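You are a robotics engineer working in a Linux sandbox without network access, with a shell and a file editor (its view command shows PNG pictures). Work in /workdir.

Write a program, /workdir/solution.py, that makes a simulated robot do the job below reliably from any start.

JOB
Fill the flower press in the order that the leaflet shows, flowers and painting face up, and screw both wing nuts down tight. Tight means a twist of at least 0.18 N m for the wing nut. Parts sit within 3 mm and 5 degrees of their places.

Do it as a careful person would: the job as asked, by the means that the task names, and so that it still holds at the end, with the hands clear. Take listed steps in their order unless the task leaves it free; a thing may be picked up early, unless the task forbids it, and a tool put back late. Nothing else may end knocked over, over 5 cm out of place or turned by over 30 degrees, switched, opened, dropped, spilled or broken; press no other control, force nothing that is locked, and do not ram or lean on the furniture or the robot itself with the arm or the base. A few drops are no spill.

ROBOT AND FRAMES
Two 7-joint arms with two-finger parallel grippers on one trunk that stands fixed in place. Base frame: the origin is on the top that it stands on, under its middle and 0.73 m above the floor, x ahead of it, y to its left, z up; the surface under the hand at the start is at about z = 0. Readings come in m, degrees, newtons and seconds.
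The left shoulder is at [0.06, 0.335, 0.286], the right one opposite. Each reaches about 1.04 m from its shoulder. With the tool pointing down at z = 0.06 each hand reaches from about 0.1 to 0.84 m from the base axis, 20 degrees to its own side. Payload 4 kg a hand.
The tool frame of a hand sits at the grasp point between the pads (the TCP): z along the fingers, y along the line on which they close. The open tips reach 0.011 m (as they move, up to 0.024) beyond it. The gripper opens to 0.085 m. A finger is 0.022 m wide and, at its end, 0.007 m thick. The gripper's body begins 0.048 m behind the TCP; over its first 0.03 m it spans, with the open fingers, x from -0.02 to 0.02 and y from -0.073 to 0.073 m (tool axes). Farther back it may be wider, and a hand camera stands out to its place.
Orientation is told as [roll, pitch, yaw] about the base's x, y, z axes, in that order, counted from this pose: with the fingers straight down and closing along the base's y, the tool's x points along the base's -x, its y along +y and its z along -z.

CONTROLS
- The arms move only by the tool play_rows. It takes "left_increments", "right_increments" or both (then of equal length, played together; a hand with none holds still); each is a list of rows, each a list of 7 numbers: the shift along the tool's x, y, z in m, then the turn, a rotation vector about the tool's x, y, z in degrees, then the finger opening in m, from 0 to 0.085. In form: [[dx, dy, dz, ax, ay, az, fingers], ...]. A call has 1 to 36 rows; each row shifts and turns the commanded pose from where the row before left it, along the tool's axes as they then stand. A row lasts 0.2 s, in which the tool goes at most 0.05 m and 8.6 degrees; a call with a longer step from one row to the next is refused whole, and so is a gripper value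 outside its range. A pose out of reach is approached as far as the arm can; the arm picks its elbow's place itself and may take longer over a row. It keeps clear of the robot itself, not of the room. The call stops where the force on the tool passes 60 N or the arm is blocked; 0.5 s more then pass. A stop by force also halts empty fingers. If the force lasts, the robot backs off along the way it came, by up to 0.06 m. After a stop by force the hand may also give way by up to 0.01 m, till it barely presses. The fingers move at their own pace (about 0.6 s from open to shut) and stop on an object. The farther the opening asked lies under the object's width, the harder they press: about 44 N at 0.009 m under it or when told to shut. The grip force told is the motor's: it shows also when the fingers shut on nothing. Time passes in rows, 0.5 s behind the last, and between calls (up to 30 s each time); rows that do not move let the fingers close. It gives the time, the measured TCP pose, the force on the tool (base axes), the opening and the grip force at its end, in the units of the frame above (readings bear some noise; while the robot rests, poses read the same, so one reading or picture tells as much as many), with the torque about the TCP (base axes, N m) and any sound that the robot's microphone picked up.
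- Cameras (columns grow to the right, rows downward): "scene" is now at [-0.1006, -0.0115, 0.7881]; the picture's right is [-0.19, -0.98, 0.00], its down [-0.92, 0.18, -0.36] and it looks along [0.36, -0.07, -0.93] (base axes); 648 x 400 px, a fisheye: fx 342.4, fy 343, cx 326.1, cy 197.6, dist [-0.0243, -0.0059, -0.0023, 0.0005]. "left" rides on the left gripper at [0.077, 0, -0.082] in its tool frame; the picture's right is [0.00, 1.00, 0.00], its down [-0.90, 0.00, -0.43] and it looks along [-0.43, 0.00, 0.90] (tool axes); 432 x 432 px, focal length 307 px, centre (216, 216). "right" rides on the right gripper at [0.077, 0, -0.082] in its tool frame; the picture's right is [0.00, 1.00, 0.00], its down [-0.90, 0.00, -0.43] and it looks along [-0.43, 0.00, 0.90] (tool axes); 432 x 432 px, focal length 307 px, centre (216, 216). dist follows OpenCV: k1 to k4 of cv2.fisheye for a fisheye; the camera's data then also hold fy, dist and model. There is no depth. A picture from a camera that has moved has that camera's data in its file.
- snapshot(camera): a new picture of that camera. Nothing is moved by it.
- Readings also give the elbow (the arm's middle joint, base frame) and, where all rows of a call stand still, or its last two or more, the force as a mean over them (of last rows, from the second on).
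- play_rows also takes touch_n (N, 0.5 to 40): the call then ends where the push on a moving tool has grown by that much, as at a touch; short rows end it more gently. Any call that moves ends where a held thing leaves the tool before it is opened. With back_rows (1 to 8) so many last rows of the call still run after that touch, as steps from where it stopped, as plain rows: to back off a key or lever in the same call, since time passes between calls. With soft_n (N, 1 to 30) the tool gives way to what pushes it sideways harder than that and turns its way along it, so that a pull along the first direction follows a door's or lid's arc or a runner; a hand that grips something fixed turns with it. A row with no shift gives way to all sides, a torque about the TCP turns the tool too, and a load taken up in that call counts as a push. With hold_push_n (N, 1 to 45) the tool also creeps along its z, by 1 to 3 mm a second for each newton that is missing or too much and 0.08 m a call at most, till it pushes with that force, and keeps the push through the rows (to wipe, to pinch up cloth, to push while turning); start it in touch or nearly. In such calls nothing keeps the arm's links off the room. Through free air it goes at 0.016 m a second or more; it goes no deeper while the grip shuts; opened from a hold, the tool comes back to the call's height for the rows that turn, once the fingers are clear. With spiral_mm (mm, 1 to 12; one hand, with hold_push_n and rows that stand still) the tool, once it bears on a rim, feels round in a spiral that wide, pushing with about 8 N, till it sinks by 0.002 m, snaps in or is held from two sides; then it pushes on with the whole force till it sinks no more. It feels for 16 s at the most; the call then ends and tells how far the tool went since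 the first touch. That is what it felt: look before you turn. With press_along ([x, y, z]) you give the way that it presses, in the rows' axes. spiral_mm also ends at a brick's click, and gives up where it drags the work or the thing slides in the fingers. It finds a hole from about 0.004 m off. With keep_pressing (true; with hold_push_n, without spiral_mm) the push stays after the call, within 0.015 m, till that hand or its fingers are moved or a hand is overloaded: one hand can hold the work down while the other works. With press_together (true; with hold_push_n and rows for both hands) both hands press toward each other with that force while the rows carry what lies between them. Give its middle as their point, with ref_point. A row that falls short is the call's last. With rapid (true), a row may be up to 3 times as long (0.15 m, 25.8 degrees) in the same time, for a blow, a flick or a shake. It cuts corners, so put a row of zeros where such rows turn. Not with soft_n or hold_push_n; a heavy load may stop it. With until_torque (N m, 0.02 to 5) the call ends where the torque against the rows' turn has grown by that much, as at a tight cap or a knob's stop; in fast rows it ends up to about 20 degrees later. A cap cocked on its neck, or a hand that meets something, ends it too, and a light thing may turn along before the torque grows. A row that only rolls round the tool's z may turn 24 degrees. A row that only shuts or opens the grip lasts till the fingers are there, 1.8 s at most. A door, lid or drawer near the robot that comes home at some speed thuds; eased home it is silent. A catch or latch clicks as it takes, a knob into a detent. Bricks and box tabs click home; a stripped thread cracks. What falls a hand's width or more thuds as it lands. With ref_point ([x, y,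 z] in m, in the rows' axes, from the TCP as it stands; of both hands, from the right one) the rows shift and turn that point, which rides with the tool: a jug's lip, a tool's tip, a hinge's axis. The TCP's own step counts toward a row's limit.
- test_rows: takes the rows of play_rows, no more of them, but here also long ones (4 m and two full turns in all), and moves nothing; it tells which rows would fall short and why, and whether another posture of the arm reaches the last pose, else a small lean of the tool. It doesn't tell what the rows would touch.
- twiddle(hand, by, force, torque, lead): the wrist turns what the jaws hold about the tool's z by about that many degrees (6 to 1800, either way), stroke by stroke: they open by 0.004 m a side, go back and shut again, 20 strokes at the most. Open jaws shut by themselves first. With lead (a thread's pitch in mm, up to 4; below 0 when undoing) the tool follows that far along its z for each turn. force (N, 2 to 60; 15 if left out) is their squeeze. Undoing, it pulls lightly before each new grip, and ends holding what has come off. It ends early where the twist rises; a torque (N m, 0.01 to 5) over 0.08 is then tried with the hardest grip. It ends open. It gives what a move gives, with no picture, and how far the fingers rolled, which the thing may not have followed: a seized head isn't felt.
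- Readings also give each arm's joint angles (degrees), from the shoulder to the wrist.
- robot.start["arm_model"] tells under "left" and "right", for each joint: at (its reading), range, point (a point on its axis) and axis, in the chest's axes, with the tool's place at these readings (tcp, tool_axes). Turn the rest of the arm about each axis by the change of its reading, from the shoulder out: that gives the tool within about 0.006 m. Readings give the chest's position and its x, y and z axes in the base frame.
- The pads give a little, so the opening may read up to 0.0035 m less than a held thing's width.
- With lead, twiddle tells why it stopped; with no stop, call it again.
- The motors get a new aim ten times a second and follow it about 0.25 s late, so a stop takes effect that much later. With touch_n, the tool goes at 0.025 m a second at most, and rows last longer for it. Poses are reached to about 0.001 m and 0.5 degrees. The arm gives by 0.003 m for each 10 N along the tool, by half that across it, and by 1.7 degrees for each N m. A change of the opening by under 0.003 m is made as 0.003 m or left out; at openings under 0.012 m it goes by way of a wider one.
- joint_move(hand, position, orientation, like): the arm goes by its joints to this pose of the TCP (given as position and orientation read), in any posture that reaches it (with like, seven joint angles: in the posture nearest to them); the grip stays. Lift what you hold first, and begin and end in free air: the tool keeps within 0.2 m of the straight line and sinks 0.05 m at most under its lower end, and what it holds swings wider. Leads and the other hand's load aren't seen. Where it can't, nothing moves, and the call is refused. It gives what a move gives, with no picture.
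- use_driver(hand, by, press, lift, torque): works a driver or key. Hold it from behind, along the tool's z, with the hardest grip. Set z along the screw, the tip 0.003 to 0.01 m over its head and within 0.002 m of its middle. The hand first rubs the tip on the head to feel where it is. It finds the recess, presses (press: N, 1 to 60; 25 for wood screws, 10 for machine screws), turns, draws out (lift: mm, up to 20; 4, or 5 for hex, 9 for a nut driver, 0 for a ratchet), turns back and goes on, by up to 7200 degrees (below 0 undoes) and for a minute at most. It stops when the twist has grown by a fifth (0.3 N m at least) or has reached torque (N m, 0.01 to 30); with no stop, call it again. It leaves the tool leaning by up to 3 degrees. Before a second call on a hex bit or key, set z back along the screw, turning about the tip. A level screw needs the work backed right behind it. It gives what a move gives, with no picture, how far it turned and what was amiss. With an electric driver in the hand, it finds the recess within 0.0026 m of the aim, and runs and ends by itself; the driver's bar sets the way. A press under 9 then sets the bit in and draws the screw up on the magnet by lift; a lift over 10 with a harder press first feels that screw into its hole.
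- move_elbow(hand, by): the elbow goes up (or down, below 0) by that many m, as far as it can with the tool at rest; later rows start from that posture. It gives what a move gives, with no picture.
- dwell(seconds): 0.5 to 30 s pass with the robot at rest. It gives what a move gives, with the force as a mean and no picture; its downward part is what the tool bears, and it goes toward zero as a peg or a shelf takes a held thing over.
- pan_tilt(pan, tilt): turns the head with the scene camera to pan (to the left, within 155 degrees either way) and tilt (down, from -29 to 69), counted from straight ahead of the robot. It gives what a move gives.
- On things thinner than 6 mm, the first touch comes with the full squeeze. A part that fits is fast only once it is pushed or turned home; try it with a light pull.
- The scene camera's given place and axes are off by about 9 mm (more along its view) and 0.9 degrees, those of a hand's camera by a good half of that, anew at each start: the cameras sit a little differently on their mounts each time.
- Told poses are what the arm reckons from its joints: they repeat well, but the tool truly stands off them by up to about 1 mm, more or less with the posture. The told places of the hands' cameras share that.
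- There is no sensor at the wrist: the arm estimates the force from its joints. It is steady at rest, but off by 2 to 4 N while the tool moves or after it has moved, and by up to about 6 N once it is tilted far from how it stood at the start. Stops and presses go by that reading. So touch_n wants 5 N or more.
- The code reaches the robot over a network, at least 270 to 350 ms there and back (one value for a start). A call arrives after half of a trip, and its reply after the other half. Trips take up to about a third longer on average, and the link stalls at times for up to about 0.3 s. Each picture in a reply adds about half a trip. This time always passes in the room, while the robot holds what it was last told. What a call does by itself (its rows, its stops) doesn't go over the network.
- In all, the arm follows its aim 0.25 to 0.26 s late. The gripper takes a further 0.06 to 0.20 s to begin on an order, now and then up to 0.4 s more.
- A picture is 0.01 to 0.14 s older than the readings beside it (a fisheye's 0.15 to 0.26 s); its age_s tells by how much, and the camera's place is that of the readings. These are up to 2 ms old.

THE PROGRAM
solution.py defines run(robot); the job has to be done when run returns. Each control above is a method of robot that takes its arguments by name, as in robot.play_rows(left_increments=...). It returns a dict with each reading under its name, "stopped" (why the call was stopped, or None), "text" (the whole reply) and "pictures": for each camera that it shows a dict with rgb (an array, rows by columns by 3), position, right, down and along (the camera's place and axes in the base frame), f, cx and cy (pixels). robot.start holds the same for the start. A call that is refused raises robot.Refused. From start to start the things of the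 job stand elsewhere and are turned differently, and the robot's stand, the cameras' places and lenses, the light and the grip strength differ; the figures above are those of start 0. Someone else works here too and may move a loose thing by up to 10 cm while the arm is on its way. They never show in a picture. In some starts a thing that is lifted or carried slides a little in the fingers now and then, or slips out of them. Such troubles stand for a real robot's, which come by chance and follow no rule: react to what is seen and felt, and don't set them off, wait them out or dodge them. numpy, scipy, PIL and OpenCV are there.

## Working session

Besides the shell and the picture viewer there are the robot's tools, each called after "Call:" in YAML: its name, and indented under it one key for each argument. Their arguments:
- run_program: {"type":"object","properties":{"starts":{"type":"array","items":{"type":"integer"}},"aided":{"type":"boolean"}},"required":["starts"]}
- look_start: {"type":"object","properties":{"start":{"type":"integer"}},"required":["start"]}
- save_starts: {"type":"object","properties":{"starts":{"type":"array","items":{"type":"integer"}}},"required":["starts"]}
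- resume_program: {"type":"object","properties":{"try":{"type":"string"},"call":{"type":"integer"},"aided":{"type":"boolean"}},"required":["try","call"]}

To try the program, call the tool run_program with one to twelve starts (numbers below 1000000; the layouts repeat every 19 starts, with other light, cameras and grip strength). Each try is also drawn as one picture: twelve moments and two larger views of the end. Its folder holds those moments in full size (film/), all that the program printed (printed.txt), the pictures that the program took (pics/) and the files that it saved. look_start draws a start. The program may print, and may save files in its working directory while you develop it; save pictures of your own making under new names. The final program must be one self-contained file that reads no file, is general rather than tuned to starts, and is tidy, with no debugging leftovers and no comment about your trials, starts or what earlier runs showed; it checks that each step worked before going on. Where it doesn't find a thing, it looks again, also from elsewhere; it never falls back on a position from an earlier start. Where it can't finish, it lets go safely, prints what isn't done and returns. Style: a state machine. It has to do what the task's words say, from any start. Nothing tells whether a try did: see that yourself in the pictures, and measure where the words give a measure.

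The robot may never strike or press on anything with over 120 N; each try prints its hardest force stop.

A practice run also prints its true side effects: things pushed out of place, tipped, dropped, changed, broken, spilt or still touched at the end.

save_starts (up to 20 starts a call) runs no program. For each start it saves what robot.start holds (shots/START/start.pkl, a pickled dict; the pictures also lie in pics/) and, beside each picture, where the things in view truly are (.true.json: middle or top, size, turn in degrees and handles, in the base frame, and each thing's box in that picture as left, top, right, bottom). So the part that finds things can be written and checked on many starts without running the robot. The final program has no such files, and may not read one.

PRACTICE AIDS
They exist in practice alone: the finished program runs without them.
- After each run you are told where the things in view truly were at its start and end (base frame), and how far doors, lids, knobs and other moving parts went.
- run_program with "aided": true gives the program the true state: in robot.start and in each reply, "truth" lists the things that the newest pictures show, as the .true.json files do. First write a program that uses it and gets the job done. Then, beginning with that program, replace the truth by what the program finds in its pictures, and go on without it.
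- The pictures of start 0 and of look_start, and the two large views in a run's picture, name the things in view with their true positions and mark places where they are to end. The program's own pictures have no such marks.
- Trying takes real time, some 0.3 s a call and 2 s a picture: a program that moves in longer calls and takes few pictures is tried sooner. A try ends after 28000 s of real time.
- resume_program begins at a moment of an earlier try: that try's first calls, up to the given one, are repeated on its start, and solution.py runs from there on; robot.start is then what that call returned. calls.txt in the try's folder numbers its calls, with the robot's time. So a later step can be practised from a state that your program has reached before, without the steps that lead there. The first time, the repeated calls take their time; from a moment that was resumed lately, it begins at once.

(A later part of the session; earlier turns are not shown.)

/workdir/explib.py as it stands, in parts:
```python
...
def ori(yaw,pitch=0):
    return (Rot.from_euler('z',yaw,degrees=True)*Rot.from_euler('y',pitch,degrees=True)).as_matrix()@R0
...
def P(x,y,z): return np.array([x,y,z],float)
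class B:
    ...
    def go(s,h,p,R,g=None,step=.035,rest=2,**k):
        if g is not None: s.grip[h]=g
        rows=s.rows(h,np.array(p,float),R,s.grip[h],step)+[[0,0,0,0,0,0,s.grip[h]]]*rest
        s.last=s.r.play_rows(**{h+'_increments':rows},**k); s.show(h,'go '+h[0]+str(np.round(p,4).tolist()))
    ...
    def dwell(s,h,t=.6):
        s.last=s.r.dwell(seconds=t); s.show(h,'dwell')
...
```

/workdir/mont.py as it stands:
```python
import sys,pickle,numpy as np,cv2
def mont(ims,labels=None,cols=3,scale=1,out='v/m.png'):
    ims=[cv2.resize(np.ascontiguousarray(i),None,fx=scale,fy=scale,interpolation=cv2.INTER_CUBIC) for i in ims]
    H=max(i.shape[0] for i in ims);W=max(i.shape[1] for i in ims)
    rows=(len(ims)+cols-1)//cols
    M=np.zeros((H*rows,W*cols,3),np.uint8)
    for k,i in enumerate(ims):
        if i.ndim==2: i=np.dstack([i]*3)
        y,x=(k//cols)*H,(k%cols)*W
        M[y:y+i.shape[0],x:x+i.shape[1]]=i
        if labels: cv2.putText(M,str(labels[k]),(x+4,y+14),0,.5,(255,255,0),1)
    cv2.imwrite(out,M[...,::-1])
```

Call:
run_program:
  starts: [0]
  aided: true

```text
start 0: the program ran to its end; ended at 137 s after 91 calls; force stops 0; side effects: none; picture: runs/003_start0/film.png
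truly, at the start (base frame, m): flower press base middle [0.294, -0.053, 0.034], turned 75.0 degrees; daisy blotter middle [0.222, 0.18, 0.018], turned -10.0 degrees; corrugated pad middle [0.246, -0.199, 0.018], turned -5.0 degrees; fern blotter middle [0.249, 0.337, 0.018], turned -10.0 degrees; corrugated pad middle [0.239, -0.279, 0.018], turned -5.0 degrees; pansy blotter middle [0.208, 0.101, 0.018], turned -10.0 degrees; corrugated pad middle [0.232, -0.358, 0.018], turned -5.0 degrees; poppy blotter middle [0.235, 0.258, 0.018], turned -10.0 degrees; corrugated pad middle [0.225, -0.438, 0.018], turned -5.0 degrees; painted top board middle [0.425, -0.031, 0.006], turned 93.0 degrees; steel washer middle [0.377, 0.096, 0.022], turned 107.0 degrees; steel washer middle [0.362, -0.328, 0.022], turned 124.0 degrees; wing nut middle [0.359, 0.153, 0.03], turned 107.0 degrees; wing nut middle [0.395, -0.378, 0.03], turned 124.0 degrees; peg block middle [0.368, 0.125, 0.013], turned -73.0 degrees; leaflet middle [0.62, -0.113, 0.133], turned -88.0 degrees
truly, at the end (base frame, m): flower press base middle [0.294, -0.053, 0.034], turned 75.0 degrees; daisy blotter middle [0.222, 0.18, 0.018], turned -10.0 degrees; corrugated pad middle [0.246, -0.199, 0.018], turned -5.0 degrees; fern blotter middle [0.249, 0.337, 0.018], turned -10.0 degrees; corrugated pad middle [0.239, -0.279, 0.018], turned -5.0 degrees; pansy blotter middle [0.208, 0.101, 0.018], turned -10.0 degrees; corrugated pad middle [0.232, -0.358, 0.018], turned -5.0 degrees; poppy blotter middle [0.235, 0.258, 0.018], turned -10.0 degrees; corrugated pad middle [0.225, -0.438, 0.018], turned -5.0 degrees; painted top board middle [0.425, -0.031, 0.006], turned 93.0 degrees; steel washer middle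 [0.377, 0.096, 0.022], turned 107.0 degrees; steel washer middle [0.362, -0.328, 0.022], turned 124.0 degrees; wing nut middle [0.359, 0.153, 0.03], turned 107.0 degrees; wing nut middle [0.395, -0.378, 0.03], turned 124.0 degrees; drying rest middle [0.228, 0.219, 0.008], turned -100.0 degrees; peg block middle [0.368, 0.125, 0.013], turned -73.0 degrees
 -50, 133, 46, 37, 104]  103.9
go l[0.2274, 0.1793, 0.0898] [0.227, 0.1792, 0.09] [0.5, 15.0, -9.9] F [-0.4, -1.7, -1.4] M [0.13, 0.03, -0.31] 0.05 17.1 [-10, 40, -62, 131, 35, 48, 112]  106.1
dwell [0.227, 0.1793, 0.09] [0.5, 15.0, -9.9] F [-0.4, -1.7, -1.4] M [0.13, 0.03, -0.3] 0.05 16.3 [-10, 40, -62, 131, 35, 48, 112]  110.6
go l[0.227, 0.1793, 0.03] [0.2268, 0.1793, 0.03] [0.5, 15.0, -9.9] F [0.3, -1.4, -1.1] M [0.04, 0.22, -0.13] 0.05 16.7 [-1, 46, -50, 133, 46, 37, 104]  112.7
grip 0.06 [0.2269, 0.1793, 0.0301] [0.5, 15.0, -9.9] F [0.3, -1.4, -1.0] M [0.04, 0.22, -0.13] 0.0601 0.1 [-1, 46, -50, 133, 46, 37, 104]  114.4
go l[0.2269, 0.1793, 0.0901] [0.2264, 0.1795, 0.0901] [0.5, 15.0, -9.9] F [1.5, -1.3, -1.3] M [0.17, 0.56, -0.2] 0.0601 0.1 [-10, 40, -62, 131, 35, 48, 112]  116.0
go l[0.208, 0.101, 0.086] [0.2088, 0.1006, 0.0862] [-0.2, -0.2, -9.8] F [2.1, -0.8, 0.1] M [0.14, 0.56, -0.04] 0.0601 0.0 [17, 30, -52, 135, 45, 34, 84]  118.3
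go l[0.208, 0.101, 0.048] [0.2083, 0.1015, 0.0474] [-0.1, -0.2, -9.8] F [0.2, -0.7, -1.5] M [-0.05, 0.19, 0.01] 0.0601 0.0 [26, 34, -41, 137, 57, 27, 74]  119.9
go l[0.2083, 0.1015, 0.0274] [0.2077, 0.1018, 0.0273] [-0.1, -0.2, -9.9] F [2.1, 0.2, -1.2] M [-0.02, 0.34, 0.11] 0.0601 0.2 [31, 37, -35, 138, 64, 22, 67]  122.0
dwell [0.2077, 0.1017, 0.0275] [-0.1, -0.2, -9.8] F [1.9, 0.0, -1.0] M [0.01, 0.31, 0.11] 0.0601 0.0 [31, 37, -35, 138, 64, 22, 67]  123.5
go l[0.2077, 0.1017, 0.0297] [0.2074, 0.1018, 0.0299] [-0.1, -0.2, -9.8] F [1.6, 0.8, -0.7] M [-0.07, 0.34, -0.2] 0.0601 0.1 [30, 36, -36, 138, 63, 23, 68]  125.1
dwell [0.2078, 0.1016, 0.0303] [-0.1, -0.2, -9.8] F [1.9, 0.4, -0.8] M [-0.06, 0.35, -0.19] 0.0601 0.0 [30, 36, -36, 138, 63, 23, 68]  126.5
grip 0.04 [0.2078, 0.1016, 0.0306] [-0.2, -0.2, -9.8] F [2.0, 0.5, -0.2] M [-0.06, 0.35, -0.18] 0.05 38.2 [30, 36, -36, 138, 63, 23, 68]  128.4
go l[0.2078, 0.1016, 0.0906] [0.2087, 0.1015, 0.0899] [-0.1, -0.2, -9.8] F [0.5, -0.8, -1.8] M [0.1, 0.09, -0.16] 0.05 36.9 [17, 30, -53, 134, 44, 35, 86]  130.5
go l[0.2087, 0.1015, 0.0299] [0.2079, 0.1015, 0.0307] [-0.2, -0.1, -9.8] F [0.8, -0.1, 0.6] M [0.0, 0.17, -0.02] 0.05 37.6 [30, 36, -36, 138, 62, 23, 69]  132.7
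grip 0.06 [0.2079, 0.1015, 0.0297] [-0.2, -0.1, -9.8] F [0.2, -1.3, -0.7] M [0.16, 0.08, 0.01] 0.0603 0.1 [31, 36, -36, 138, 63, 23, 68]  134.3
go l[0.2079, 0.1015, 0.0897] [0.2076, 0.1014, 0.0898] [-0.2, -0.1, -9.8] F [0.1, -0.5, -0.6] M [0.14, 0.02, -0.17] 0.0603 0.0 [17, 30, -53, 134, 44, 35, 86]  135.9
```

```bash
cd /workdir; grep -v "^left_\|^right_\|^chest\|^head" runs/003_start0/printed.txt | head -48 | cut -c1-175 | sed 's/ M \[[^]]*\]//'; python3 -c "
import pickle,numpy as np
from mont import mont
from scipy.spatial.transform import Rotation as Rot
L=pickle.load(open('runs/003_start0/log.pkl','rb'))
R0=np.diag([-1.,1,-1]);np.set_printoptions(precision=5,suppress=True)
A=[]
for t,h,S,d in L:
    p=S['pictures'][h]; R=Rot.from_euler('xyz',d[h+'_orientation'],degrees=True).as_matrix()@R0
    C=np.stack([p['right'],p['down'],p['along']],1)
    A.append([*(R.T@(p['position']-d[h+'_position'])),*Rot.from_matrix(R.T@C).as_euler('ZXY',degrees=True)])
print(np.array(A)[:12],np.mean(A,0),np.std(A,0))
L=L[11:19]
mont([l[2]['pictures'][l[1]]['rgb'] for l in L],[l[0] for l in L],4,.9,'v/m.png')
"
```

```text
go r[0.4, -0.4, 0.3] [0.3989, -0.4005, 0.3003] [0.0, 0.0, -29.9] F [-0.9, 1.4, 0.1] 0.0853 0.1 [-41, 8, -33, 100, 5, 73, 156]  2.5
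go l[0.4, 0.25, 0.04] [0.3996, 0.2496, 0.0399] [0.0, 0.1, 0.1] F [0.4, 0.3, -2.2] 0.0853 0.0 [-8, 37, -29, 124, 38, 28, 130]  5.3
dwell [0.3999, 0.2495, 0.0401] [0.0, 0.0, 0.1] F [0.4, 0.3, -2.2] 0.0853 0.1 [-8, 37, -29, 124, 38, 28, 130]  6.8
go l[0.3999, 0.2495, 0.0001] [0.4001, 0.2493, 0.0106] [0.0, 0.0, 0.1] F [-0.4, -0.4, -1.7] 0.0853 0.7 [-4, 40, -24, 124, 42, 23, 126] stopped in row 2 (l
time: 9.2
left joints allow a turn about the tool's z of: [80.0, -360.0]
stopped in row 2 (left hand): the force on the tool changed by as much as was asked; the commanded pose now lies on the row's line, as far along as the tool got
dwell [0.4001, 0.2495, 0.0106] [0.0, 0.0, 0.1] F [-0.2, 0.0, -2.1] 0.0853 0.2 [-4, 40, -24, 124, 42, 23, 126]  10.6
go l[0.4001, 0.2495, 0.0306] [0.3994, 0.2498, 0.031] [0.0, 0.0, 0.1] F [2.1, -0.2, -1.1] 0.0853 0.1 [-7, 38, -28, 124, 40, 27, 128]  12.0
dwell [0.3993, 0.2497, 0.0309] [0.0, 0.0, 0.1] F [2.0, -0.1, -1.1] 0.0853 0.1 [-7, 38, -28, 124, 40, 27, 128]  13.4
go l[0.4, 0.25, 0.04] [0.4005, 0.2493, 0.0397] [0.0, 0.0, 0.1] F [1.7, -0.2, -1.5] 0.0603 0.1 [-8, 37, -29, 124, 38, 28, 129]  14.9
dwell [0.4003, 0.2493, 0.0396] [0.0, 0.0, 0.1] F [1.7, -0.2, -1.4] 0.0603 0.1 [-8, 37, -29, 124, 38, 28, 129]  16.3
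go l[0.4003, 0.2493, -0.0004] [0.4002, 0.2495, 0.0186] [0.0, 0.0, 0.1] F [1.3, -1.1, 0.8] 0.0603 0.0 [-6, 40, -26, 124, 42, 25, 126] stopped in row 2 (lef
dwell [0.4002, 0.2496, 0.0186] [0.0, 0.0, 0.1] F [1.1, -1.3, 0.2] 0.0603 0.0 [-6, 40, -26, 124, 42, 25, 126]  19.8
go l[0.4002, 0.2496, 0.0386] [0.4003, 0.2496, 0.0388] [0.0, 0.0, 0.1] F [0.2, -1.3, 0.1] 0.0603 0.0 [-8, 37, -30, 124, 39, 28, 129]  21.2
dwell [0.4003, 0.2497, 0.0387] [0.0, 0.0, 0.1] F [0.2, -1.4, 0.0] 0.0603 0.1 [-8, 37, -30, 124, 39, 28, 129]  22.6
go l[0.4, 0.25, 0.04] [0.4003, 0.2496, 0.0396] [0.0, 0.0, 0.1] F [0.4, -1.1, -0.1] 0.0504 0.0 [-8, 37, -30, 124, 39, 29, 129]  24.0
dwell [0.4002, 0.2497, 0.0396] [0.0, 0.0, 0.1] F [0.4, -1.1, -0.1] 0.0504 0.1 [-8, 37, -30, 124, 39, 29, 129]  25.5
go l[0.4002, 0.2497, -0.0004] [0.4001, 0.2499, 0.021] [0.0, 0.1, -0.4] F [1.0, 0.0, 1.2] 0.0504 0.4 [-6, 40, -27, 124, 42, 25, 127] stopped in row 2 (lef
dwell [0.4002, 0.25, 0.021] [0.0, 0.0, -0.4] F [1.0, -0.1, 0.4] 0.0504 0.0 [-6, 40, -27, 124, 42, 25, 127]  28.9
go l[0.4002, 0.25, 0.041] [0.4005, 0.2502, 0.041] [0.0, 0.0, -0.4] F [0.2, 1.0, 0.5] 0.0504 0.1 [-9, 37, -30, 124, 39, 29, 129]  30.3
dwell [0.4004, 0.2501, 0.0409] [0.0, 0.0, -0.4] F [0.2, 0.9, 0.5] 0.0504 0.0 [-9, 37, -30, 124, 39, 29, 129]  31.7
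go l[0.4, 0.25, 0.04] [0.3997, 0.2503, 0.0392] [0.0, 0.0, 0.1] F [0.2, 0.4, 0.6] 0.0304 0.1 [-9, 37, -30, 124, 39, 29, 128]  33.1
dwell [0.3998, 0.2504, 0.0393] [0.0, 0.0, 0.1] F [0.3, 0.3, 0.6] 0.0304 0.1 [-9, 37, -30, 124, 39, 29, 128]  34.6
go l[0.3998, 0.2504, -0.0007] [0.3993, 0.25, 0.0233] [0.0, 0.1, 0.1] F [1.4, 0.8, 0.6] 0.0304 0.1 [-7, 39, -27, 124, 42, 26, 126] stopped in row 2 (left 
dwell [0.3993, 0.25, 0.0233] [0.0, 0.0, 0.1] F [1.4, 0.7, -0.2] 0.0304 0.0 [-7, 39, -27, 124, 42, 26, 126]  37.9
go l[0.3993, 0.25, 0.0433] [0.3995, 0.2501, 0.0434] [0.0, 0.0, 0.1] F [1.8, -0.3, -0.3] 0.0304 0.0 [-9, 37, -31, 124, 39, 29, 129]  39.3
dwell [0.3994, 0.2501, 0.0433] [0.0, 0.0, 0.1] F [1.8, -0.2, -0.3] 0.0304 0.1 [-9, 37, -31, 124, 39, 29, 129]  40.7
go l[0.4, 0.25, 0.04] [0.4005, 0.2501, 0.0399] [0.0, 0.0, 0.1] F [1.8, -0.6, -0.5] 0.0 31.9 [-9, 37, -30, 124, 39, 29, 128]  42.1
dwell [0.4005, 0.2501, 0.0399] [0.0, 0.0, 0.1] F [1.8, -0.6, -0.5] 0.0 31.9 [-9, 37, -30, 124, 39, 29, 128]  43.6
go l[0.4005, 0.2501, -0.0001] [0.4, 0.25, 0.0237] [0.0, 0.1, 0.1] F [1.2, 1.3, 1.5] 0.0 32.0 [-7, 39, -28, 124, 42, 26, 126] stopped in row 2 (left hand)
dwell [0.4001, 0.2501, 0.0237] [0.0, 0.0, 0.1] F [1.2, 1.4, 0.6] 0.0 32.2 [-7, 39, -28, 124, 42, 26, 126]  46.9
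go l[0.4001, 0.2501, 0.0437] [0.4001, 0.2497, 0.0439] [0.0, 0.0, 0.1] F [0.3, 0.4, -1.6] 0.0 32.0 [-10, 37, -31, 123, 39, 30, 128]  48.3
dwell [0.4001, 0.2498, 0.0438] [0.0, 0.0, 0.1] F [0.3, 0.5, -1.6] 0.0 31.9 [-10, 37, -31, 123, 39, 30, 128]  49.7
go l[0.4, 0.25, 0.1] [0.4005, 0.2497, 0.1003] [0.0, -0.2, 0.1] F [1.6, 1.4, -1.4] 0.0601 0.1 [-16, 30, -40, 121, 31, 39, 135]  51.4
go l[0.4008, 0.25, 0.1003] [0.4004, 0.2498, 0.1002] [0.0, -0.2, 0.1] F [1.6, 1.3, -1.3] 0.0601 0.0 [-16, 30, -40, 121, 31, 39, 135]  52.8
go l[0.4007, 0.2501, 0.1002] [0.4005, 0.251, 0.1002] [0.0, -0.2, 0.1] F [1.4, 0.7, -0.9] 0.0601 0.0 [-16, 30, -40, 121, 31, 39, 135]  54.2
go l[0.4002, 0.2507, 0.1002] [0.4005, 0.251, 0.1002] [0.0, -0.2, 0.1] F [1.4, 0.7, -0.9] 0.0601 0.0 [-16, 30, -40, 121, 31, 39, 135]  55.7
go l[0.4006, 0.2511, 0.1002] [0.4005, 0.251, 0.1002] [0.0, -0.2, 0.1] F [1.4, 0.7, -0.8] 0.0601 0.1 [-16, 30, -40, 121, 31, 39, 135]  57.1
go l[0.2271, 0.1791, 0.0853] [0.2279, 0.1787, 0.0848] [-0.1, 15.0, -10.0] F [1.7, -1.3, -0.4] 0.0601 0.1 [-9, 40, -61, 131, 36, 46, 112]  91.8
go l[0.2271, 0.1791, 0.0473] [0.2266, 0.1797, 0.0479] [-0.1, 15.0, -10.0] F [2.1, -1.0, 0.6] 0.0601 0.0 [-4, 44, -54, 133, 43, 40, 107]  94.0
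go l[0.2266, 0.1797, 0.0279] [0.2268, 0.1792, 0.0275] [-0.1, 15.1, -10.0] F [2.3, -0.2, -0.6] 0.0601 0.1 [-1, 47, -50, 134, 47, 37, 104]  96.1
dwell [0.2271, 0.1793, 0.0278] [-0.1, 15.0, -10.0] F [2.3, -0.2, -0.6] 0.0601 0.1 [-1, 47, -50, 134, 47, 36, 104]  97.5
go l[0.2271, 0.1793, 0.03] [0.2274, 0.1794, 0.0296] [-0.1, 15.0, -10.0] F [2.0, -0.1, -1.0] 0.0601 0.1 [-2, 46, -50, 134, 46, 37, 104]  99.5
dwell [0.2274, 0.1794, 0.0296] [-0.1, 15.0, -10.0] F [2.0, -0.1, -1.0] 0.0601 0.1 [-2, 46, -50, 134, 46, 37, 104]  100.9
grip 0.052 [0.2274, 0.1793, 0.0296] [0.5, 15.0, -9.9] F [2.5, 0.1, -0.4] 0.0519 0.0 [-1, 46, -50, 133, 46, 37, 104]  102.5
grip 0.048 [0.2274, 0.1793, 0.0298] [0.5, 15.0, -9.9] F [2.4, 0.1, -0.5] 0.05 16.7 [-1, 46, -50, 133, 46, 37, 104]  103.9
go l[0.2274, 0.1793, 0.0898] [0.227, 0.1792, 0.09] [0.5, 15.0, -9.9] F [-0.4, -1.7, -1.4] 0.05 17.1 [-10, 40, -62, 131, 35, 48, 112]  106.1
[[  0.07701  -0.00044  -0.0816   89.85891 -25.47825  -0.08487]
 [  0.07695   0.00007  -0.08113  89.9401  -25.45077  -0.05041]
 [  0.07692   0.00043  -0.08117  89.96177 -25.36232  -0.01013]
 [  0.0768    0.00041  -0.08127  90.05865 -25.43291   0.11276]
 [  0.07659   0.00007  -0.08117  90.0275  -25.59437   0.08146]
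 [  0.0772    0.0001   -0.08134  89.9286  -25.37035   0.07209]
 [  0.07711  -0.00026  -0.0812   89.91958 -25.42602  -0.09777]
 [  0.077    -0.00093  -0.081    89.89007 -25.48855  -0.10123]
 [  0.07696  -0.00013  -0.08147  89.8952  -25.41453  -0.09345]
 [  0.07699  -0.00054  -0.08129  89.99637 -25.56162  -0.01652]
 [  0.07694  -0.0004   -0.08136  89.92713 -25.4728   -0.10092]
 [  0.07684  -0.00028  -0.08128  89.94179 -25.48996  -0.083  ]] [  0.07695  -0.00019  -0.08124  89.92062 -25.47446  -0.07961] [0.00016 0.00031 0.00017 0.05395 0.05584 0.08528]
```

View /workdir/v/m.png

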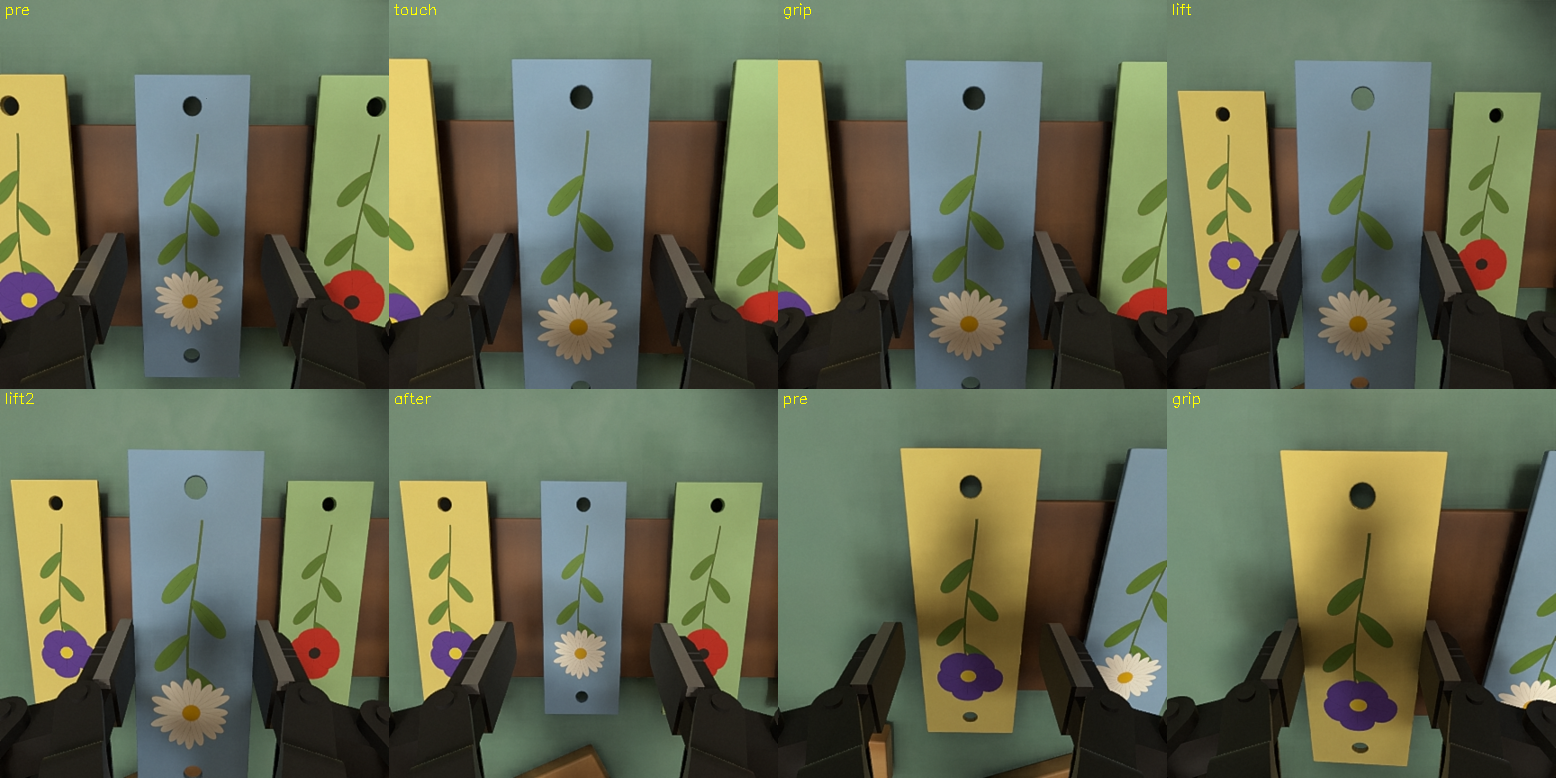

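```bash
cd /workdir; python3 -c "
import pickle,numpy as np
from scipy.spatial.transform import Rotation as Rot
L=pickle.load(open('runs/003_start0/log.pkl','rb'))
R0=np.diag([-1.,1,-1]);np.set_printoptions(precision=2,suppress=True)
Cn=Rot.from_euler('ZXY',[90,-25.48,0],degrees=True).as_matrix()
for t,h,S,d in L:
    p=S['pictures'][h]; R=Rot.from_euler('xyz',d[h+'_orientation'],degrees=True).as_matrix()@R0
    C=np.stack([p['right'],p['down'],p['along']],1)
    print(t,(p['position']-d[h+'_position']-R@[.077,0,-.0815])*1000,Rot.from_matrix(C@(R@Cn).T).as_rotvec(degrees=True),np.round(d[h+'_joint angles']))
"
cat explib.py > solution.py; cat >> solution.py <<'E'
def run(robot):
    b=B(robot); h='left'; b.v=False
    b.go(h,P(.4,.25,.1),ori(0),.06); b.dwell(h)
    rng=np.random.default_rng(0); D=[]
    def do(tag,rows,**k):
        rows=[[*map(float,r),.06] for r in rows]
        b.last=robot.play_rows(left_increments=rows,**k); D.append((tag,rows,b.last[h+'_position'],b.last[h+'_orientation']))
    Z=[0]*6
    for i in range(12): do('tinyx',[[.0002,0,0,0,0,0],Z,Z])
    for i in range(8): do('tinyx-',[[-.0002,0,0,0,0,0],Z,Z])
    for i in range(8): do('tinyy_with_z',[[0,.0002,.005*(-1)**i,0,0,0],Z,Z])
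    for i in range(10): do('tinyyaw',[[0,0,0,0,0,.1],Z,Z])
    for i in range(6): do('zero',[Z,Z,Z])
    for i in range(10): do('rnd3',[[*(rng.uniform(-1,1,2)*.003),0,0,0,0],Z,Z])
    for i in range(10): do('rnd10',[[*(rng.uniform(-1,1,2)*.01),0,0,0,rng.uniform(-3,3)],Z,Z])
    for i in range(10): do('slow',[[*(rng.uniform(-1,1,2)*.0005),0,0,0,0]]*6+[Z,Z])
    for i in range(6): do('z',[[0,0,.003*(-1)**i,0,0,0]]*8+[Z,Z])
    for i in range(6): do('ztouch',[[0,0,.003*(-1)**i,0,0,0]]*8+[Z,Z],touch_n=8)
    pickle.dump(D,open('log.pkl','wb'))
E
```

```text
cal0 [-0.09 -0.43  0.1 ] [-0.07  0.02  0.1 ] [-30.   4. -63. 127.   5.  52. 154.]
cal1 [-0.02  0.08 -0.37] [-0.05 -0.02  0.04] [-23.   3. -56. 127.   3.  51.  95.]
cal2 [-0.43 -0.07 -0.33] [-0.11 -0.05  0.03] [-18.   2. -50. 127.   3.  51.  36.]
cal3 [-0.26 -0.37 -0.23] [-0.11 -0.03 -0.01] [-14.   2. -46. 128.   1.  51. -22.]
cal4 [-0.21 -0.36 -0.33] [-0.13  0.02  0.01] [-10.   2. -42. 128.   2.  51. -83.]
cal5 [-0.02 -0.22 -0.17] [-0.13  0.02  0.1 ] [-12.   2. -44. 128.   2.  51.  37.]
cal6 [ 0.08 -0.27 -0.3 ] [-0.1  -0.02  0.04] [ -3.  24. -50. 129.  29.  39.  72.]
cal7 [-0.33 -0.88 -0.46] [-0.06  0.    0.09] [-12.  46. -65. 114.  31.  64. 121.]
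cal8 [ 0.02 -0.13 -0.03] [-0.07  0.08  0.06] [  4.  32. -58. 130.  43.  40.  98.]
cal9 [-0.16 -0.52 -0.2 ] [-0.03 -0.08  0.  ] [-32.  42. -65. 120.  34.  66. 136.]
hover [-0.05 -0.39 -0.15] [-0.08  0.02  0.05] [ -9.  40. -61. 131.  36.  46. 112.]
pre [ 0.05 -0.29 -0.25] [-0.07  0.    0.04] [ -4.  44. -54. 133.  43.  40. 107.]
touch [-0.15 -0.19 -0.65] [-0.06  0.01  0.04] [ -1.  47. -50. 134.  47.  36. 104.]
grip [-0.49 -0.26 -0.45] [-0.14 -0.02  0.1 ] [ -1.  46. -50. 133.  46.  37. 104.]
lift [ 0.01 -0.26 -0.25] [-0.14  0.05  0.09] [-10.  40. -62. 131.  35.  48. 112.]
lift2 [ 0.01 -0.36 -0.25] [-0.14  0.03  0.09] [-10.  40. -62. 131.  35.  48. 112.]
after [ 0.01  0.04 -0.25] [-0.14  0.    0.11] [-10.  40. -62. 131.  35.  48. 112.]
pre [ 0.23  0.01 -0.03] [-0.16 -0.01  0.04] [ 26.  34. -41. 137.  57.  27.  74.]
grip [ 0.01 -0.33 -0.33] [-0.07 -0.05  0.05] [ 30.  36. -36. 138.  63.  23.  68.]
lift [-0.17 -0.09 -0.33] [-0.15  0.02  0.03] [ 17.  30. -53. 134.  44.  35.  86.]
after [ 0.17 -0.51 -0.06] [-0.1   0.05  0.08] [ 17.  30. -53. 134.  44.  35.  86.]
```

Call:
run_program:
  starts: [0]

```text
start 0: the program ran to its end; ended at 154 s after 88 calls; force stops 0; side effects: none; picture: runs/004_start0/film.png
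truly, at the start (base frame, m): flower press base middle [0.294, -0.053, 0.034], turned 75.0 degrees; daisy blotter middle [0.222, 0.18, 0.018], turned -10.0 degrees; corrugated pad middle [0.246, -0.199, 0.018], turned -5.0 degrees; fern blotter middle [0.249, 0.337, 0.018], turned -10.0 degrees; corrugated pad middle [0.239, -0.279, 0.018], turned -5.0 degrees; pansy blotter middle [0.208, 0.101, 0.018], turned -10.0 degrees; corrugated pad middle [0.232, -0.358, 0.018], turned -5.0 degrees; poppy blotter middle [0.235, 0.258, 0.018], turned -10.0 degrees; corrugated pad middle [0.225, -0.438, 0.018], turned -5.0 degrees; painted top board middle [0.425, -0.031, 0.006], turned 93.0 degrees; steel washer middle [0.377, 0.096, 0.022], turned 107.0 degrees; steel washer middle [0.362, -0.328, 0.022], turned 124.0 degrees; wing nut middle [0.359, 0.153, 0.03], turned 107.0 degrees; wing nut middle [0.395, -0.378, 0.03], turned 124.0 degrees; peg block middle [0.368, 0.125, 0.013], turned -73.0 degrees; leaflet middle [0.62, -0.113, 0.133], turned -88.0 degrees
truly, at the end (base frame, m): flower press base middle [0.294, -0.053, 0.034], turned 75.0 degrees; daisy blotter middle [0.222, 0.18, 0.018], turned -10.0 degrees; corrugated pad middle [0.246, -0.199, 0.018], turned -5.0 degrees; fern blotter middle [0.249, 0.337, 0.018], turned -10.0 degrees; corrugated pad middle [0.239, -0.279, 0.018], turned -5.0 degrees; pansy blotter middle [0.208, 0.101, 0.018], turned -10.0 degrees; corrugated pad middle [0.232, -0.358, 0.018], turned -5.0 degrees; poppy blotter middle [0.235, 0.258, 0.018], turned -10.0 degrees; corrugated pad middle [0.225, -0.438, 0.018], turned -5.0 degrees; painted top board middle [0.425, -0.031, 0.006], turned 93.0 degrees; steel washer middle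 [0.377, 0.096, 0.022], turned 107.0 degrees; steel washer middle [0.362, -0.328, 0.022], turned 124.0 degrees; wing nut middle [0.359, 0.153, 0.03], turned 107.0 degrees; wing nut middle [0.395, -0.378, 0.03], turned 124.0 degrees; peg block middle [0.368, 0.125, 0.013], turned -73.0 degrees; drying rest middle [0.228, 0.219, 0.008], turned -100.0 degrees
```

```bash
cd /workdir; python3 -c "
import pickle,numpy as np
from scipy.spatial.transform import Rotation as Rot
D=pickle.load(open('runs/004_start0/log.pkl','rb'))
R=np.diag([-1.,1,-1]);p=np.array([.4,.25,.1]);np.set_printoptions(precision=1,suppress=True,linewidth=200)
out={}
for t,rows,pos,o in D:
    for r in rows:
        p=p+R@r[:3]; R=R@Rot.from_rotvec(r[3:6],degrees=True).as_matrix()
    yaw=Rot.from_matrix(R@np.diag([-1.,1,-1])).as_euler('xyz',degrees=True)[2]
    out.setdefault(t,[]).append([*((p-[.4,.25,.1])*1000),*((pos-p)*1000),o[0],o[1],o[2]-yaw])
for t,v in out.items():
    v=np.array(v); print(t)
    for n,i in (('ex',3),('ey',4),('ez',5),('r',6),('p',7),('eyaw',8)): print('  ',n,v[:,i])
"
```

```text
tinyx
   ex [-0.6 -0.4 -0.2 -0.   0.2 -0.5 -0.4 -0.2 -0.   0.2 -0.4 -0.2]
   ey [-0.2 -0.2 -0.2 -0.2 -0.2 -0.2 -0.2 -0.2 -0.2 -0.2  0.   0. ]
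   ez [0.2 0.2 0.2 0.2 0.2 0.2 0.1 0.1 0.1 0.1 0.2 0.2]
   r [0. 0. 0. 0. 0. 0. 0. 0. 0. 0. 0. 0.]
   p [0. 0. 0. 0. 0. 0. 0. 0. 0. 0. 0. 0.]
   eyaw [0.1 0.1 0.1 0.1 0.1 0.1 0.1 0.1 0.1 0.1 0.1 0.1]
tinyx-
   ex [-0.4 -0.6 -0.3 -0.4 -0.6 -0.3 -0.5 -0.4]
   ey [ 0.   0.  -0.1  0.   0.  -0.1 -0.1 -0.1]
   ez [0.2 0.2 0.3 0.3 0.3 0.3 0.3 0.5]
   r [0. 0. 0. 0. 0. 0. 0. 0.]
   p [0. 0. 0. 0. 0. 0. 0. 0.]
   eyaw [0.1 0.1 0.1 0.1 0.1 0.1 0.1 0.1]
tinyy_with_z
   ex [-0.1 -0.3 -0.  -0.1 -0.4 -0.4 -0.  -0.6]
   ey [-0.2 -0.1  0.4  0.5 -0.3  0.5  0.  -0.1]
   ez [ 0.5  0.1  0.5 -0.4  0.   0.2  0.4  0.4]
   r [0. 0. 0. 0. 0. 0. 0. 0.]
   p [0. 0. 0. 0. 0. 0. 0. 0.]
   eyaw [0.  0.1 0.1 0.1 0.  0.1 0.  0.1]
tinyyaw
   ex [-0.6 -0.6 -0.6 -0.6 -0.6 -0.6 -0.6 -0.6 -0.6 -0.6]
   ey [-0.2 -0.2 -0.2 -0.2 -0.2 -0.2 -0.2 -0.2 -0.2 -0.2]
   ez [0.3 0.3 0.2 0.3 0.3 0.3 0.3 0.2 0.3 0.3]
   r [0. 0. 0. 0. 0. 0. 0. 0. 0. 0.]
   p [0. 0. 0. 0. 0. 0. 0. 0. 0. 0.]
   eyaw [ 0.2  0.3 -0.1 -0.   0.1  0.2  0.3 -0.1 -0.   0.1]
zero
   ex [-0.6 -0.6 -0.6 -0.6 -0.6 -0.6]
   ey [-0.2 -0.2 -0.1 -0.2 -0.2 -0.2]
   ez [0.3 0.3 0.3 0.3 0.3 0.3]
   r [0. 0. 0. 0. 0. 0.]
   p [0. 0. 0. 0. 0. 0.]
   eyaw [0.1 0.1 0.1 0.1 0.1 0.1]
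rnd3
   ex [ 0.1  0.2 -0.1 -0.4  0.2  0.4 -0.2 -0.  -0.1 -0.3]
   ey [ 0.2  0.2  0.3  0.1 -0.6  0.3  0.4  0.5 -0.4 -0.1]
   ez [ 0.3  0.4  0.4  0.1  0.   0.3  0.   0.2  0.  -0.2]
   r [0. 0. 0. 0. 0. 0. 0. 0. 0. 0.]
   p [0. 0. 0. 0. 0. 0. 0. 0. 0. 0.]
   eyaw [0.1 0.1 0.1 0.1 0.1 0.1 0.1 0.1 0.1 0.1]
rnd10
   ex [-0.4 -0.2 -0.4 -0.3 -0.4  0.4  0.   0.2 -0.1  0.3]
   ey [ 0.   0.1  0.3 -0.3 -0.3 -0.1  0.1  0.4 -0.1  0.5]
   ez [ 0.   0.4  0.1 -0.1  0.   0.1 -0.1 -0.3  0.  -0.2]
   r [0. 0. 0. 0. 0. 0. 0. 0. 0. 0.]
   p [ 0.   0.   0.   0.   0.  -0.1 -0.1 -0.1 -0.1 -0.1]
   eyaw [ 0.1 -0.1  0.  -0.1  0.   0.1 -0.  -0.1 -0.2 -0. ]
slow
   ex [ 0.  -0.4 -0.3 -0.7 -0.6 -0.2 -0.5 -0.6  0.1  0.1]
   ey [ 0.2 -0.1  0.5 -0.1  0.8  0.4  0.9  0.7  0.6  0.7]
   ez [-0.1  0.8  0.6  0.5  0.4  0.4  0.4  0.3  0.2  0.1]
   r [0. 0. 0. 0. 0. 0. 0. 0. 0. 0.]
   p [-0.1 -0.1 -0.1 -0.1 -0.1 -0.1 -0.1 -0.1 -0.1 -0.1]
   eyaw [-0. -0. -0. -0. -0. -0. -0. -0. -0. -0.]
z
   ex [-0.2  0.1 -0.  -0.4 -0.2 -0.1]
   ey [0.4 0.6 0.6 0.7 0.7 1.1]
   ez [ 0.1  0.   0.2  0.6 -0.1  0.4]
   r [0. 0. 0. 0. 0. 0.]
   p [-0.1 -0.1 -0.1 -0.1 -0.1 -0.1]
   eyaw [-0. -0. -0. -0. -0. -0.]
ztouch
   ex [-0.3 -0.2 -0.3 -0.1 -0.3 -0.3]
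   ey [0.5 0.5 0.7 0.3 0.6 0.7]
   ez [0.4 0.6 0.2 0.3 0.6 0.3]
   r [0. 0. 0. 0. 0. 0.]
   p [-0.1 -0.1 -0.1 -0.1 -0.1 -0.1]
   eyaw [-0. -0. -0. -0. -0. -0.]
```

```bash
cd /workdir; mkdir -p src; cat > vis0.py <<'E'
import numpy as np, cv2
from scipy.spatial.transform import Rotation as Rot
def pose(R=np.eye(3),p=(0,0,0)):
    T=np.eye(4);T[:3,:3]=R;T[:3,3]=p;return T
def flat(x,y,z,yaw): return pose(Rot.from_euler('z',yaw,degrees=True).as_matrix(),(x,y,z))
def nudge(T,v): return T@pose(cv2.Rodrigues(np.asarray(v[3:6],float))[0],v[:3])
def apply(T,P): return P@T[:3,:3].T+T[:3,3]
def unit(v): return v/np.linalg.norm(v,axis=-1,keepdims=True)
class View:
    def __init__(s,pic,cal=None):
        s.image=pic['rgb'].astype(np.float32)
        C=Rot.from_matrix(np.stack([pic['right'],pic['down'],pic['along']],1)).as_matrix()
        s.told=pose(C,pic['position']); s.f0,s.c0=pic['f'],np.array([pic['cx'],pic['cy']]); s.set(np.zeros(12) if cal is None else cal)
    def set(s,cal,extra=None):
        s.cal=cal; s.T=nudge(s.told,cal)
        if extra is not None: s.T=nudge(s.T,extra)
        s.eye=s.T[:3,3]
    def project(s,P):
        q=(P-s.eye)@s.T[:3,:3]; n=q[...,:2]/q[...,2:]; c=s.cal
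        r2=(n*n).sum(-1,keepdims=True)
        return s.c0+c[8:10]*s.f0+s.f0*n*(1+c[6]+c[7]*r2+c[10]*r2*r2)*[1,1+c[11]]
    def sample(s,uv):
        uv=uv.astype(np.float32); sh=uv.shape[:-1]; uv=uv.reshape(sh[0],-1,2)
        return cv2.remap(s.image,uv[...,0],uv[...,1],cv2.INTER_CUBIC,borderMode=cv2.BORDER_REPLICATE).reshape(*sh,3)
def sheet_model(L=.15,W=.05,a=.06,b=.004,step=.003):
    P,T,O=[],[],[]
    for sx in(-1,1):
        for y in np.linspace(-1,1,15)*(W/2-.003): P.append([sx*L/2,y,0]);T.append([0,1,0]);O.append([sx,0,0])
        for x in np.linspace(-1,1,40)*(L/2-.003): P.append([x,sx*W/2,0]);T.append([1,0,0]);O.append([0,sx,0])
        for t in np.arange(20)*np.pi/10:
            c,s=np.cos(t),np.sin(t);P.append([sx*a+b*c,b*s,0]);T.append([-s,c,0]);O.append([-c,-s,0])
    return np.array(P,float),np.array(T,float),np.array(O,float)
def find_edges(view,P,T,O,reach,first=True,chroma=False):
    uv=view.project(P); t=unit(view.project(P+1e-4*T)-uv); n=t[:,::-1]*[1,-1]
    n*=np.sign(((view.project(P+1e-4*O)-uv)*n).sum(1))[:,None]
    s=np.arange(-reach-1,reach+1.01,.5)
    pts=uv[:,None,None]+s[None,:,None,None]*n[:,None,None]+np.array([-1,0,1.])[None,None,:,None]*t[:,None,None]
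    c=view.sample(pts).mean(2)
    if chroma: c=200*(c[...,:1]-c[...,1:2])/(c[...,:1]+c[...,1:2]+20)
    g=np.linalg.norm(c[:,2:]-c[:,:-2],axis=2); s=s[1:-1]
    pk=(g[:,1:-1]>=g[:,:-2])&(g[:,1:-1]>g[:,2:])&(g[:,1:-1]>np.maximum(4,.45*g.max(1))[:,None])
    k=(pk.argmax(1) if first else (pk*g[:,1:-1]).argmax(1))+1; i=np.arange(len(k))
    a,b,cc=g[i,k-1],g[i,k],g[i,k+1]
    d=s[k]+.25*(a-cc)/np.minimum(a-2*b+cc,-1e-6)
    ok=pk.any(1)&(uv>reach+2).all(1)&(uv<430-reach).all(1)
    return uv+d[:,None]*n,n,ok
E
cat > ba0.py <<'E'
import pickle,sys
from vis0 import *
from scipy.optimize import least_squares
from mont import mont
np.set_printoptions(precision=3,suppress=True,linewidth=200)
L=pickle.load(open('runs/003_start0/log.pkl','rb'))[:13]
V=[View(l[2]['pictures'][l[1]]) for l in L]
S0=[(.208,.101),(.222,.18),(.235,.258),(.249,.337)]
def dark(v):
    m=(cv2.blur(v.image.max(2),(5,5))<60).astype(np.uint8); m[:245]=0
    m=cv2.morphologyEx(m,cv2.MORPH_OPEN,np.ones((13,13)))
    return cv2.dilate(m,np.ones((41,41)))
D=[dark(v) for v in V]
def unpack(x):
    cal=x[:12]; geo=x[12:16]; Ts=[nudge(flat(*S0[i],.019,-10),[x[16+3*i],x[17+3*i],x[28],0,0,x[18+3*i]]) for i in range(4)]
    return cal,sheet_model(.15,.05+geo[1],.06+geo[2],.004+geo[3]),Ts,x[29:].reshape(-1,6),geo[0]*1000
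def solve(x,reach,sig_view,sc,prior_cal):
    cal,M,Ts,ex,bias=unpack(x); obs=[]
    for j,v in enumerate(V):
        v.set(cal,ex[j])
        for i,T in enumerate(Ts):
            q,n,ok=find_edges(v,apply(T,M[0]),M[1]@T[:3,:3].T,M[2]@T[:3,:3].T,reach,first=reach<5)
            qi=np.clip(q,0,431).astype(int); ok&=D[j][qi[:,1],qi[:,0]]==0
            if ok.sum()>10: obs.append((j,i,q[ok],n[ok],ok))
    sg=np.r_[prior_cal,[.0005,1e-7,.003,.001],[.01,.01,.1]*4,.002,np.tile(sig_view,len(V))]
    def f(x,raw=False):
        cal,M,Ts,ex,bias=unpack(x)
        for j,v in enumerate(V): v.set(cal,ex[j])
        r=[((V[j].project(apply(Ts[i],M[0][ok]))-q)*n).sum(1)+bias for j,i,q,n,ok in obs]
        if raw: return r
        r=np.concatenate(r); r=np.sign(r)*np.sqrt(np.log1p((r/sc)**2))*.5
        return np.r_[r,x/sg]
    x=least_squares(f,x,x_scale=sg,max_nfev=8).x
    r=f(x,True); print(reach,'mad',np.median(abs(np.concatenate(r))),len(np.concatenate(r)))
    return x,obs,r
x=np.zeros(29+6*len(V)); pc=np.r_[[.004]*3,[.01]*3,.02,.03,.005,.005,.02,.003]
for reach,sc in((14,4),(8,2),(4,.7),(2.5,.4)): x,obs,r=solve(x,reach,[1e-6]*6,sc,pc)
def rep(x):
    print('t mm',x[:3]*1e3,'r deg',np.degrees(x[3:6]),'f,k1',x[6:8],'c px',x[8:10]*307,'k2,asp',x[10:12],'geo',x[12:16]*1e3,'z',x[28]*1e3)
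rep(x)
for reach,sc in((2.5,.3),(2.,.3)): x,obs,r=solve(x,reach,[.0003]*3+[.001]*3,sc,pc)
rep(x); ex=x[29:].reshape(-1,6); print(np.c_[ex[:,:3]*1e3,np.degrees(ex[:,3:])])
pickle.dump(x,open('cal0.pkl','wb'))
E
time python3 ba0.py
```

```text
14 mad 0.29359409539045955 5055
8 mad 0.21059137991335536 5190
4 mad 0.17526231550704743 5246
2.5 mad 0.1651018222667875 5255
t mm [-0.372  1.265  2.531] r deg [ 0.009 -0.102 -0.452] f,k1 [0.    0.003] c px [-0.596 -0.768] k2,asp [-0.003 -0.001] geo [ 0.026 -0.    -2.039 -3.942] z -0.9557468463128361
2.5 mad 0.11116078092431654 5252
2.0 mad 0.10049919995172767 5223
t mm [0.086 1.475 2.314] r deg [ 0.013 -0.116 -0.537] f,k1 [0.002 0.003] c px [-0.224 -0.616] k2,asp [-0.001 -0.   ] geo [-0.011 -0.    -2.078 -3.99 ] z -0.9510059027741751
[[ 0.114 -0.085  0.198  0.002  0.019  0.026]
 [-0.009 -0.015 -0.14  -0.009  0.006  0.006]
 [ 0.023  0.052 -0.054 -0.026 -0.018 -0.048]
 [-0.069  0.042 -0.089  0.029 -0.037 -0.043]
 [ 0.124 -0.051 -0.037  0.06  -0.005 -0.013]
 [-0.034  0.065 -0.044 -0.024 -0.027 -0.036]
 [ 0.114  0.046 -0.007 -0.002  0.016 -0.002]
 [ 0.168  0.082 -0.096  0.004  0.033  0.02 ]
 [-0.074  0.109 -0.007 -0.009 -0.002 -0.009]
 [-0.131 -0.188  0.167  0.017  0.007  0.041]
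 [ 0.081  0.014  0.011  0.008  0.023  0.021]
 [-0.129 -0.14   0.126 -0.01   0.003  0.021]
 [-0.181  0.077 -0.015 -0.039 -0.019  0.011]]
real	0m23.653s
user	0m32.333s
sys	0m0.423s
```

```bash
cd /workdir; cat > geo0.py <<'E'
import pickle
from vis0 import *
from mont import mont
x=pickle.load(open('cal0.pkl','rb'))
L=pickle.load(open('runs/003_start0/log.pkl','rb'))
L2={l[0]:l for l in pickle.load(open('runs/002_start0/log.pkl','rb'))}
def ortho(v,T,xr,yr,res,grid=.005):
    X,Y=np.meshgrid(np.arange(*xr,res),np.arange(*yr,res))
    im=v.sample(v.project(apply(T,np.dstack([X,Y,0*X])))).clip(0,255).astype(np.uint8)
    for g in np.arange(np.ceil(xr[0]/grid),xr[1]/grid)*grid:
        u=int(round((g-xr[0])/res)); im[::4,u:u+1]=(255,255,255); cv2.putText(im,'%d'%round(g*1e3),(u-8,im.shape[0]-4),0,.35,(255,255,0))
    for g in np.arange(np.ceil(yr[0]/grid),yr[1]/grid)*grid:
        u=int(round((g-yr[0])/res)); im[u:u+1,::4]=(255,255,255); cv2.putText(im,'%d'%round(g*1e3),(0,u+4),0,.35,(255,255,0))
    return im
def V(l): return View(l[2]['pictures'][l[1]],x[:12])
T=nudge(flat(.222,.18,.019,-10),[x[19],x[20],x[28],0,0,x[21]])
ims=[ortho(V(L[12]),T,(-.08,-.04),(-.02,.02),.0001),ortho(V(L[11]),T,(.04,.08),(-.02,.02),.0001)]
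up=pose(np.array([[1,0,0],[0,0,1],[0,-1,0.]]))
B=flat(.294,-.053,-.001,75)
ims+=[ortho(V(L2['base_side']),B@up,(.045,.085),(-.075,-.035),.0001),ortho(V(L2['base_side']),B@up,(-.085,-.045),(-.075,-.035),.0001)]
K=flat(.368,.125,-.001,107)
ims+=[ortho(V(L2['peg_side']),K@up,(.01,.05),(-.045,-.005),.0001),ortho(V(L2['peg_lo']),K@up,(.01,.05),(-.045,-.005),.0001),ortho(V(L2['peg_lo2']),K@pose(p=(0,0,.031)),(.01,.05),(-.02,.02),.0001),ortho(V(L2['peg_lo']),K@pose(p=(0,0,.023)),(-.05,-.01),(-.02,.02),.0001)]
mont(ims,None,4)
E
python3 geo0.py
```

```text
(no output)
```

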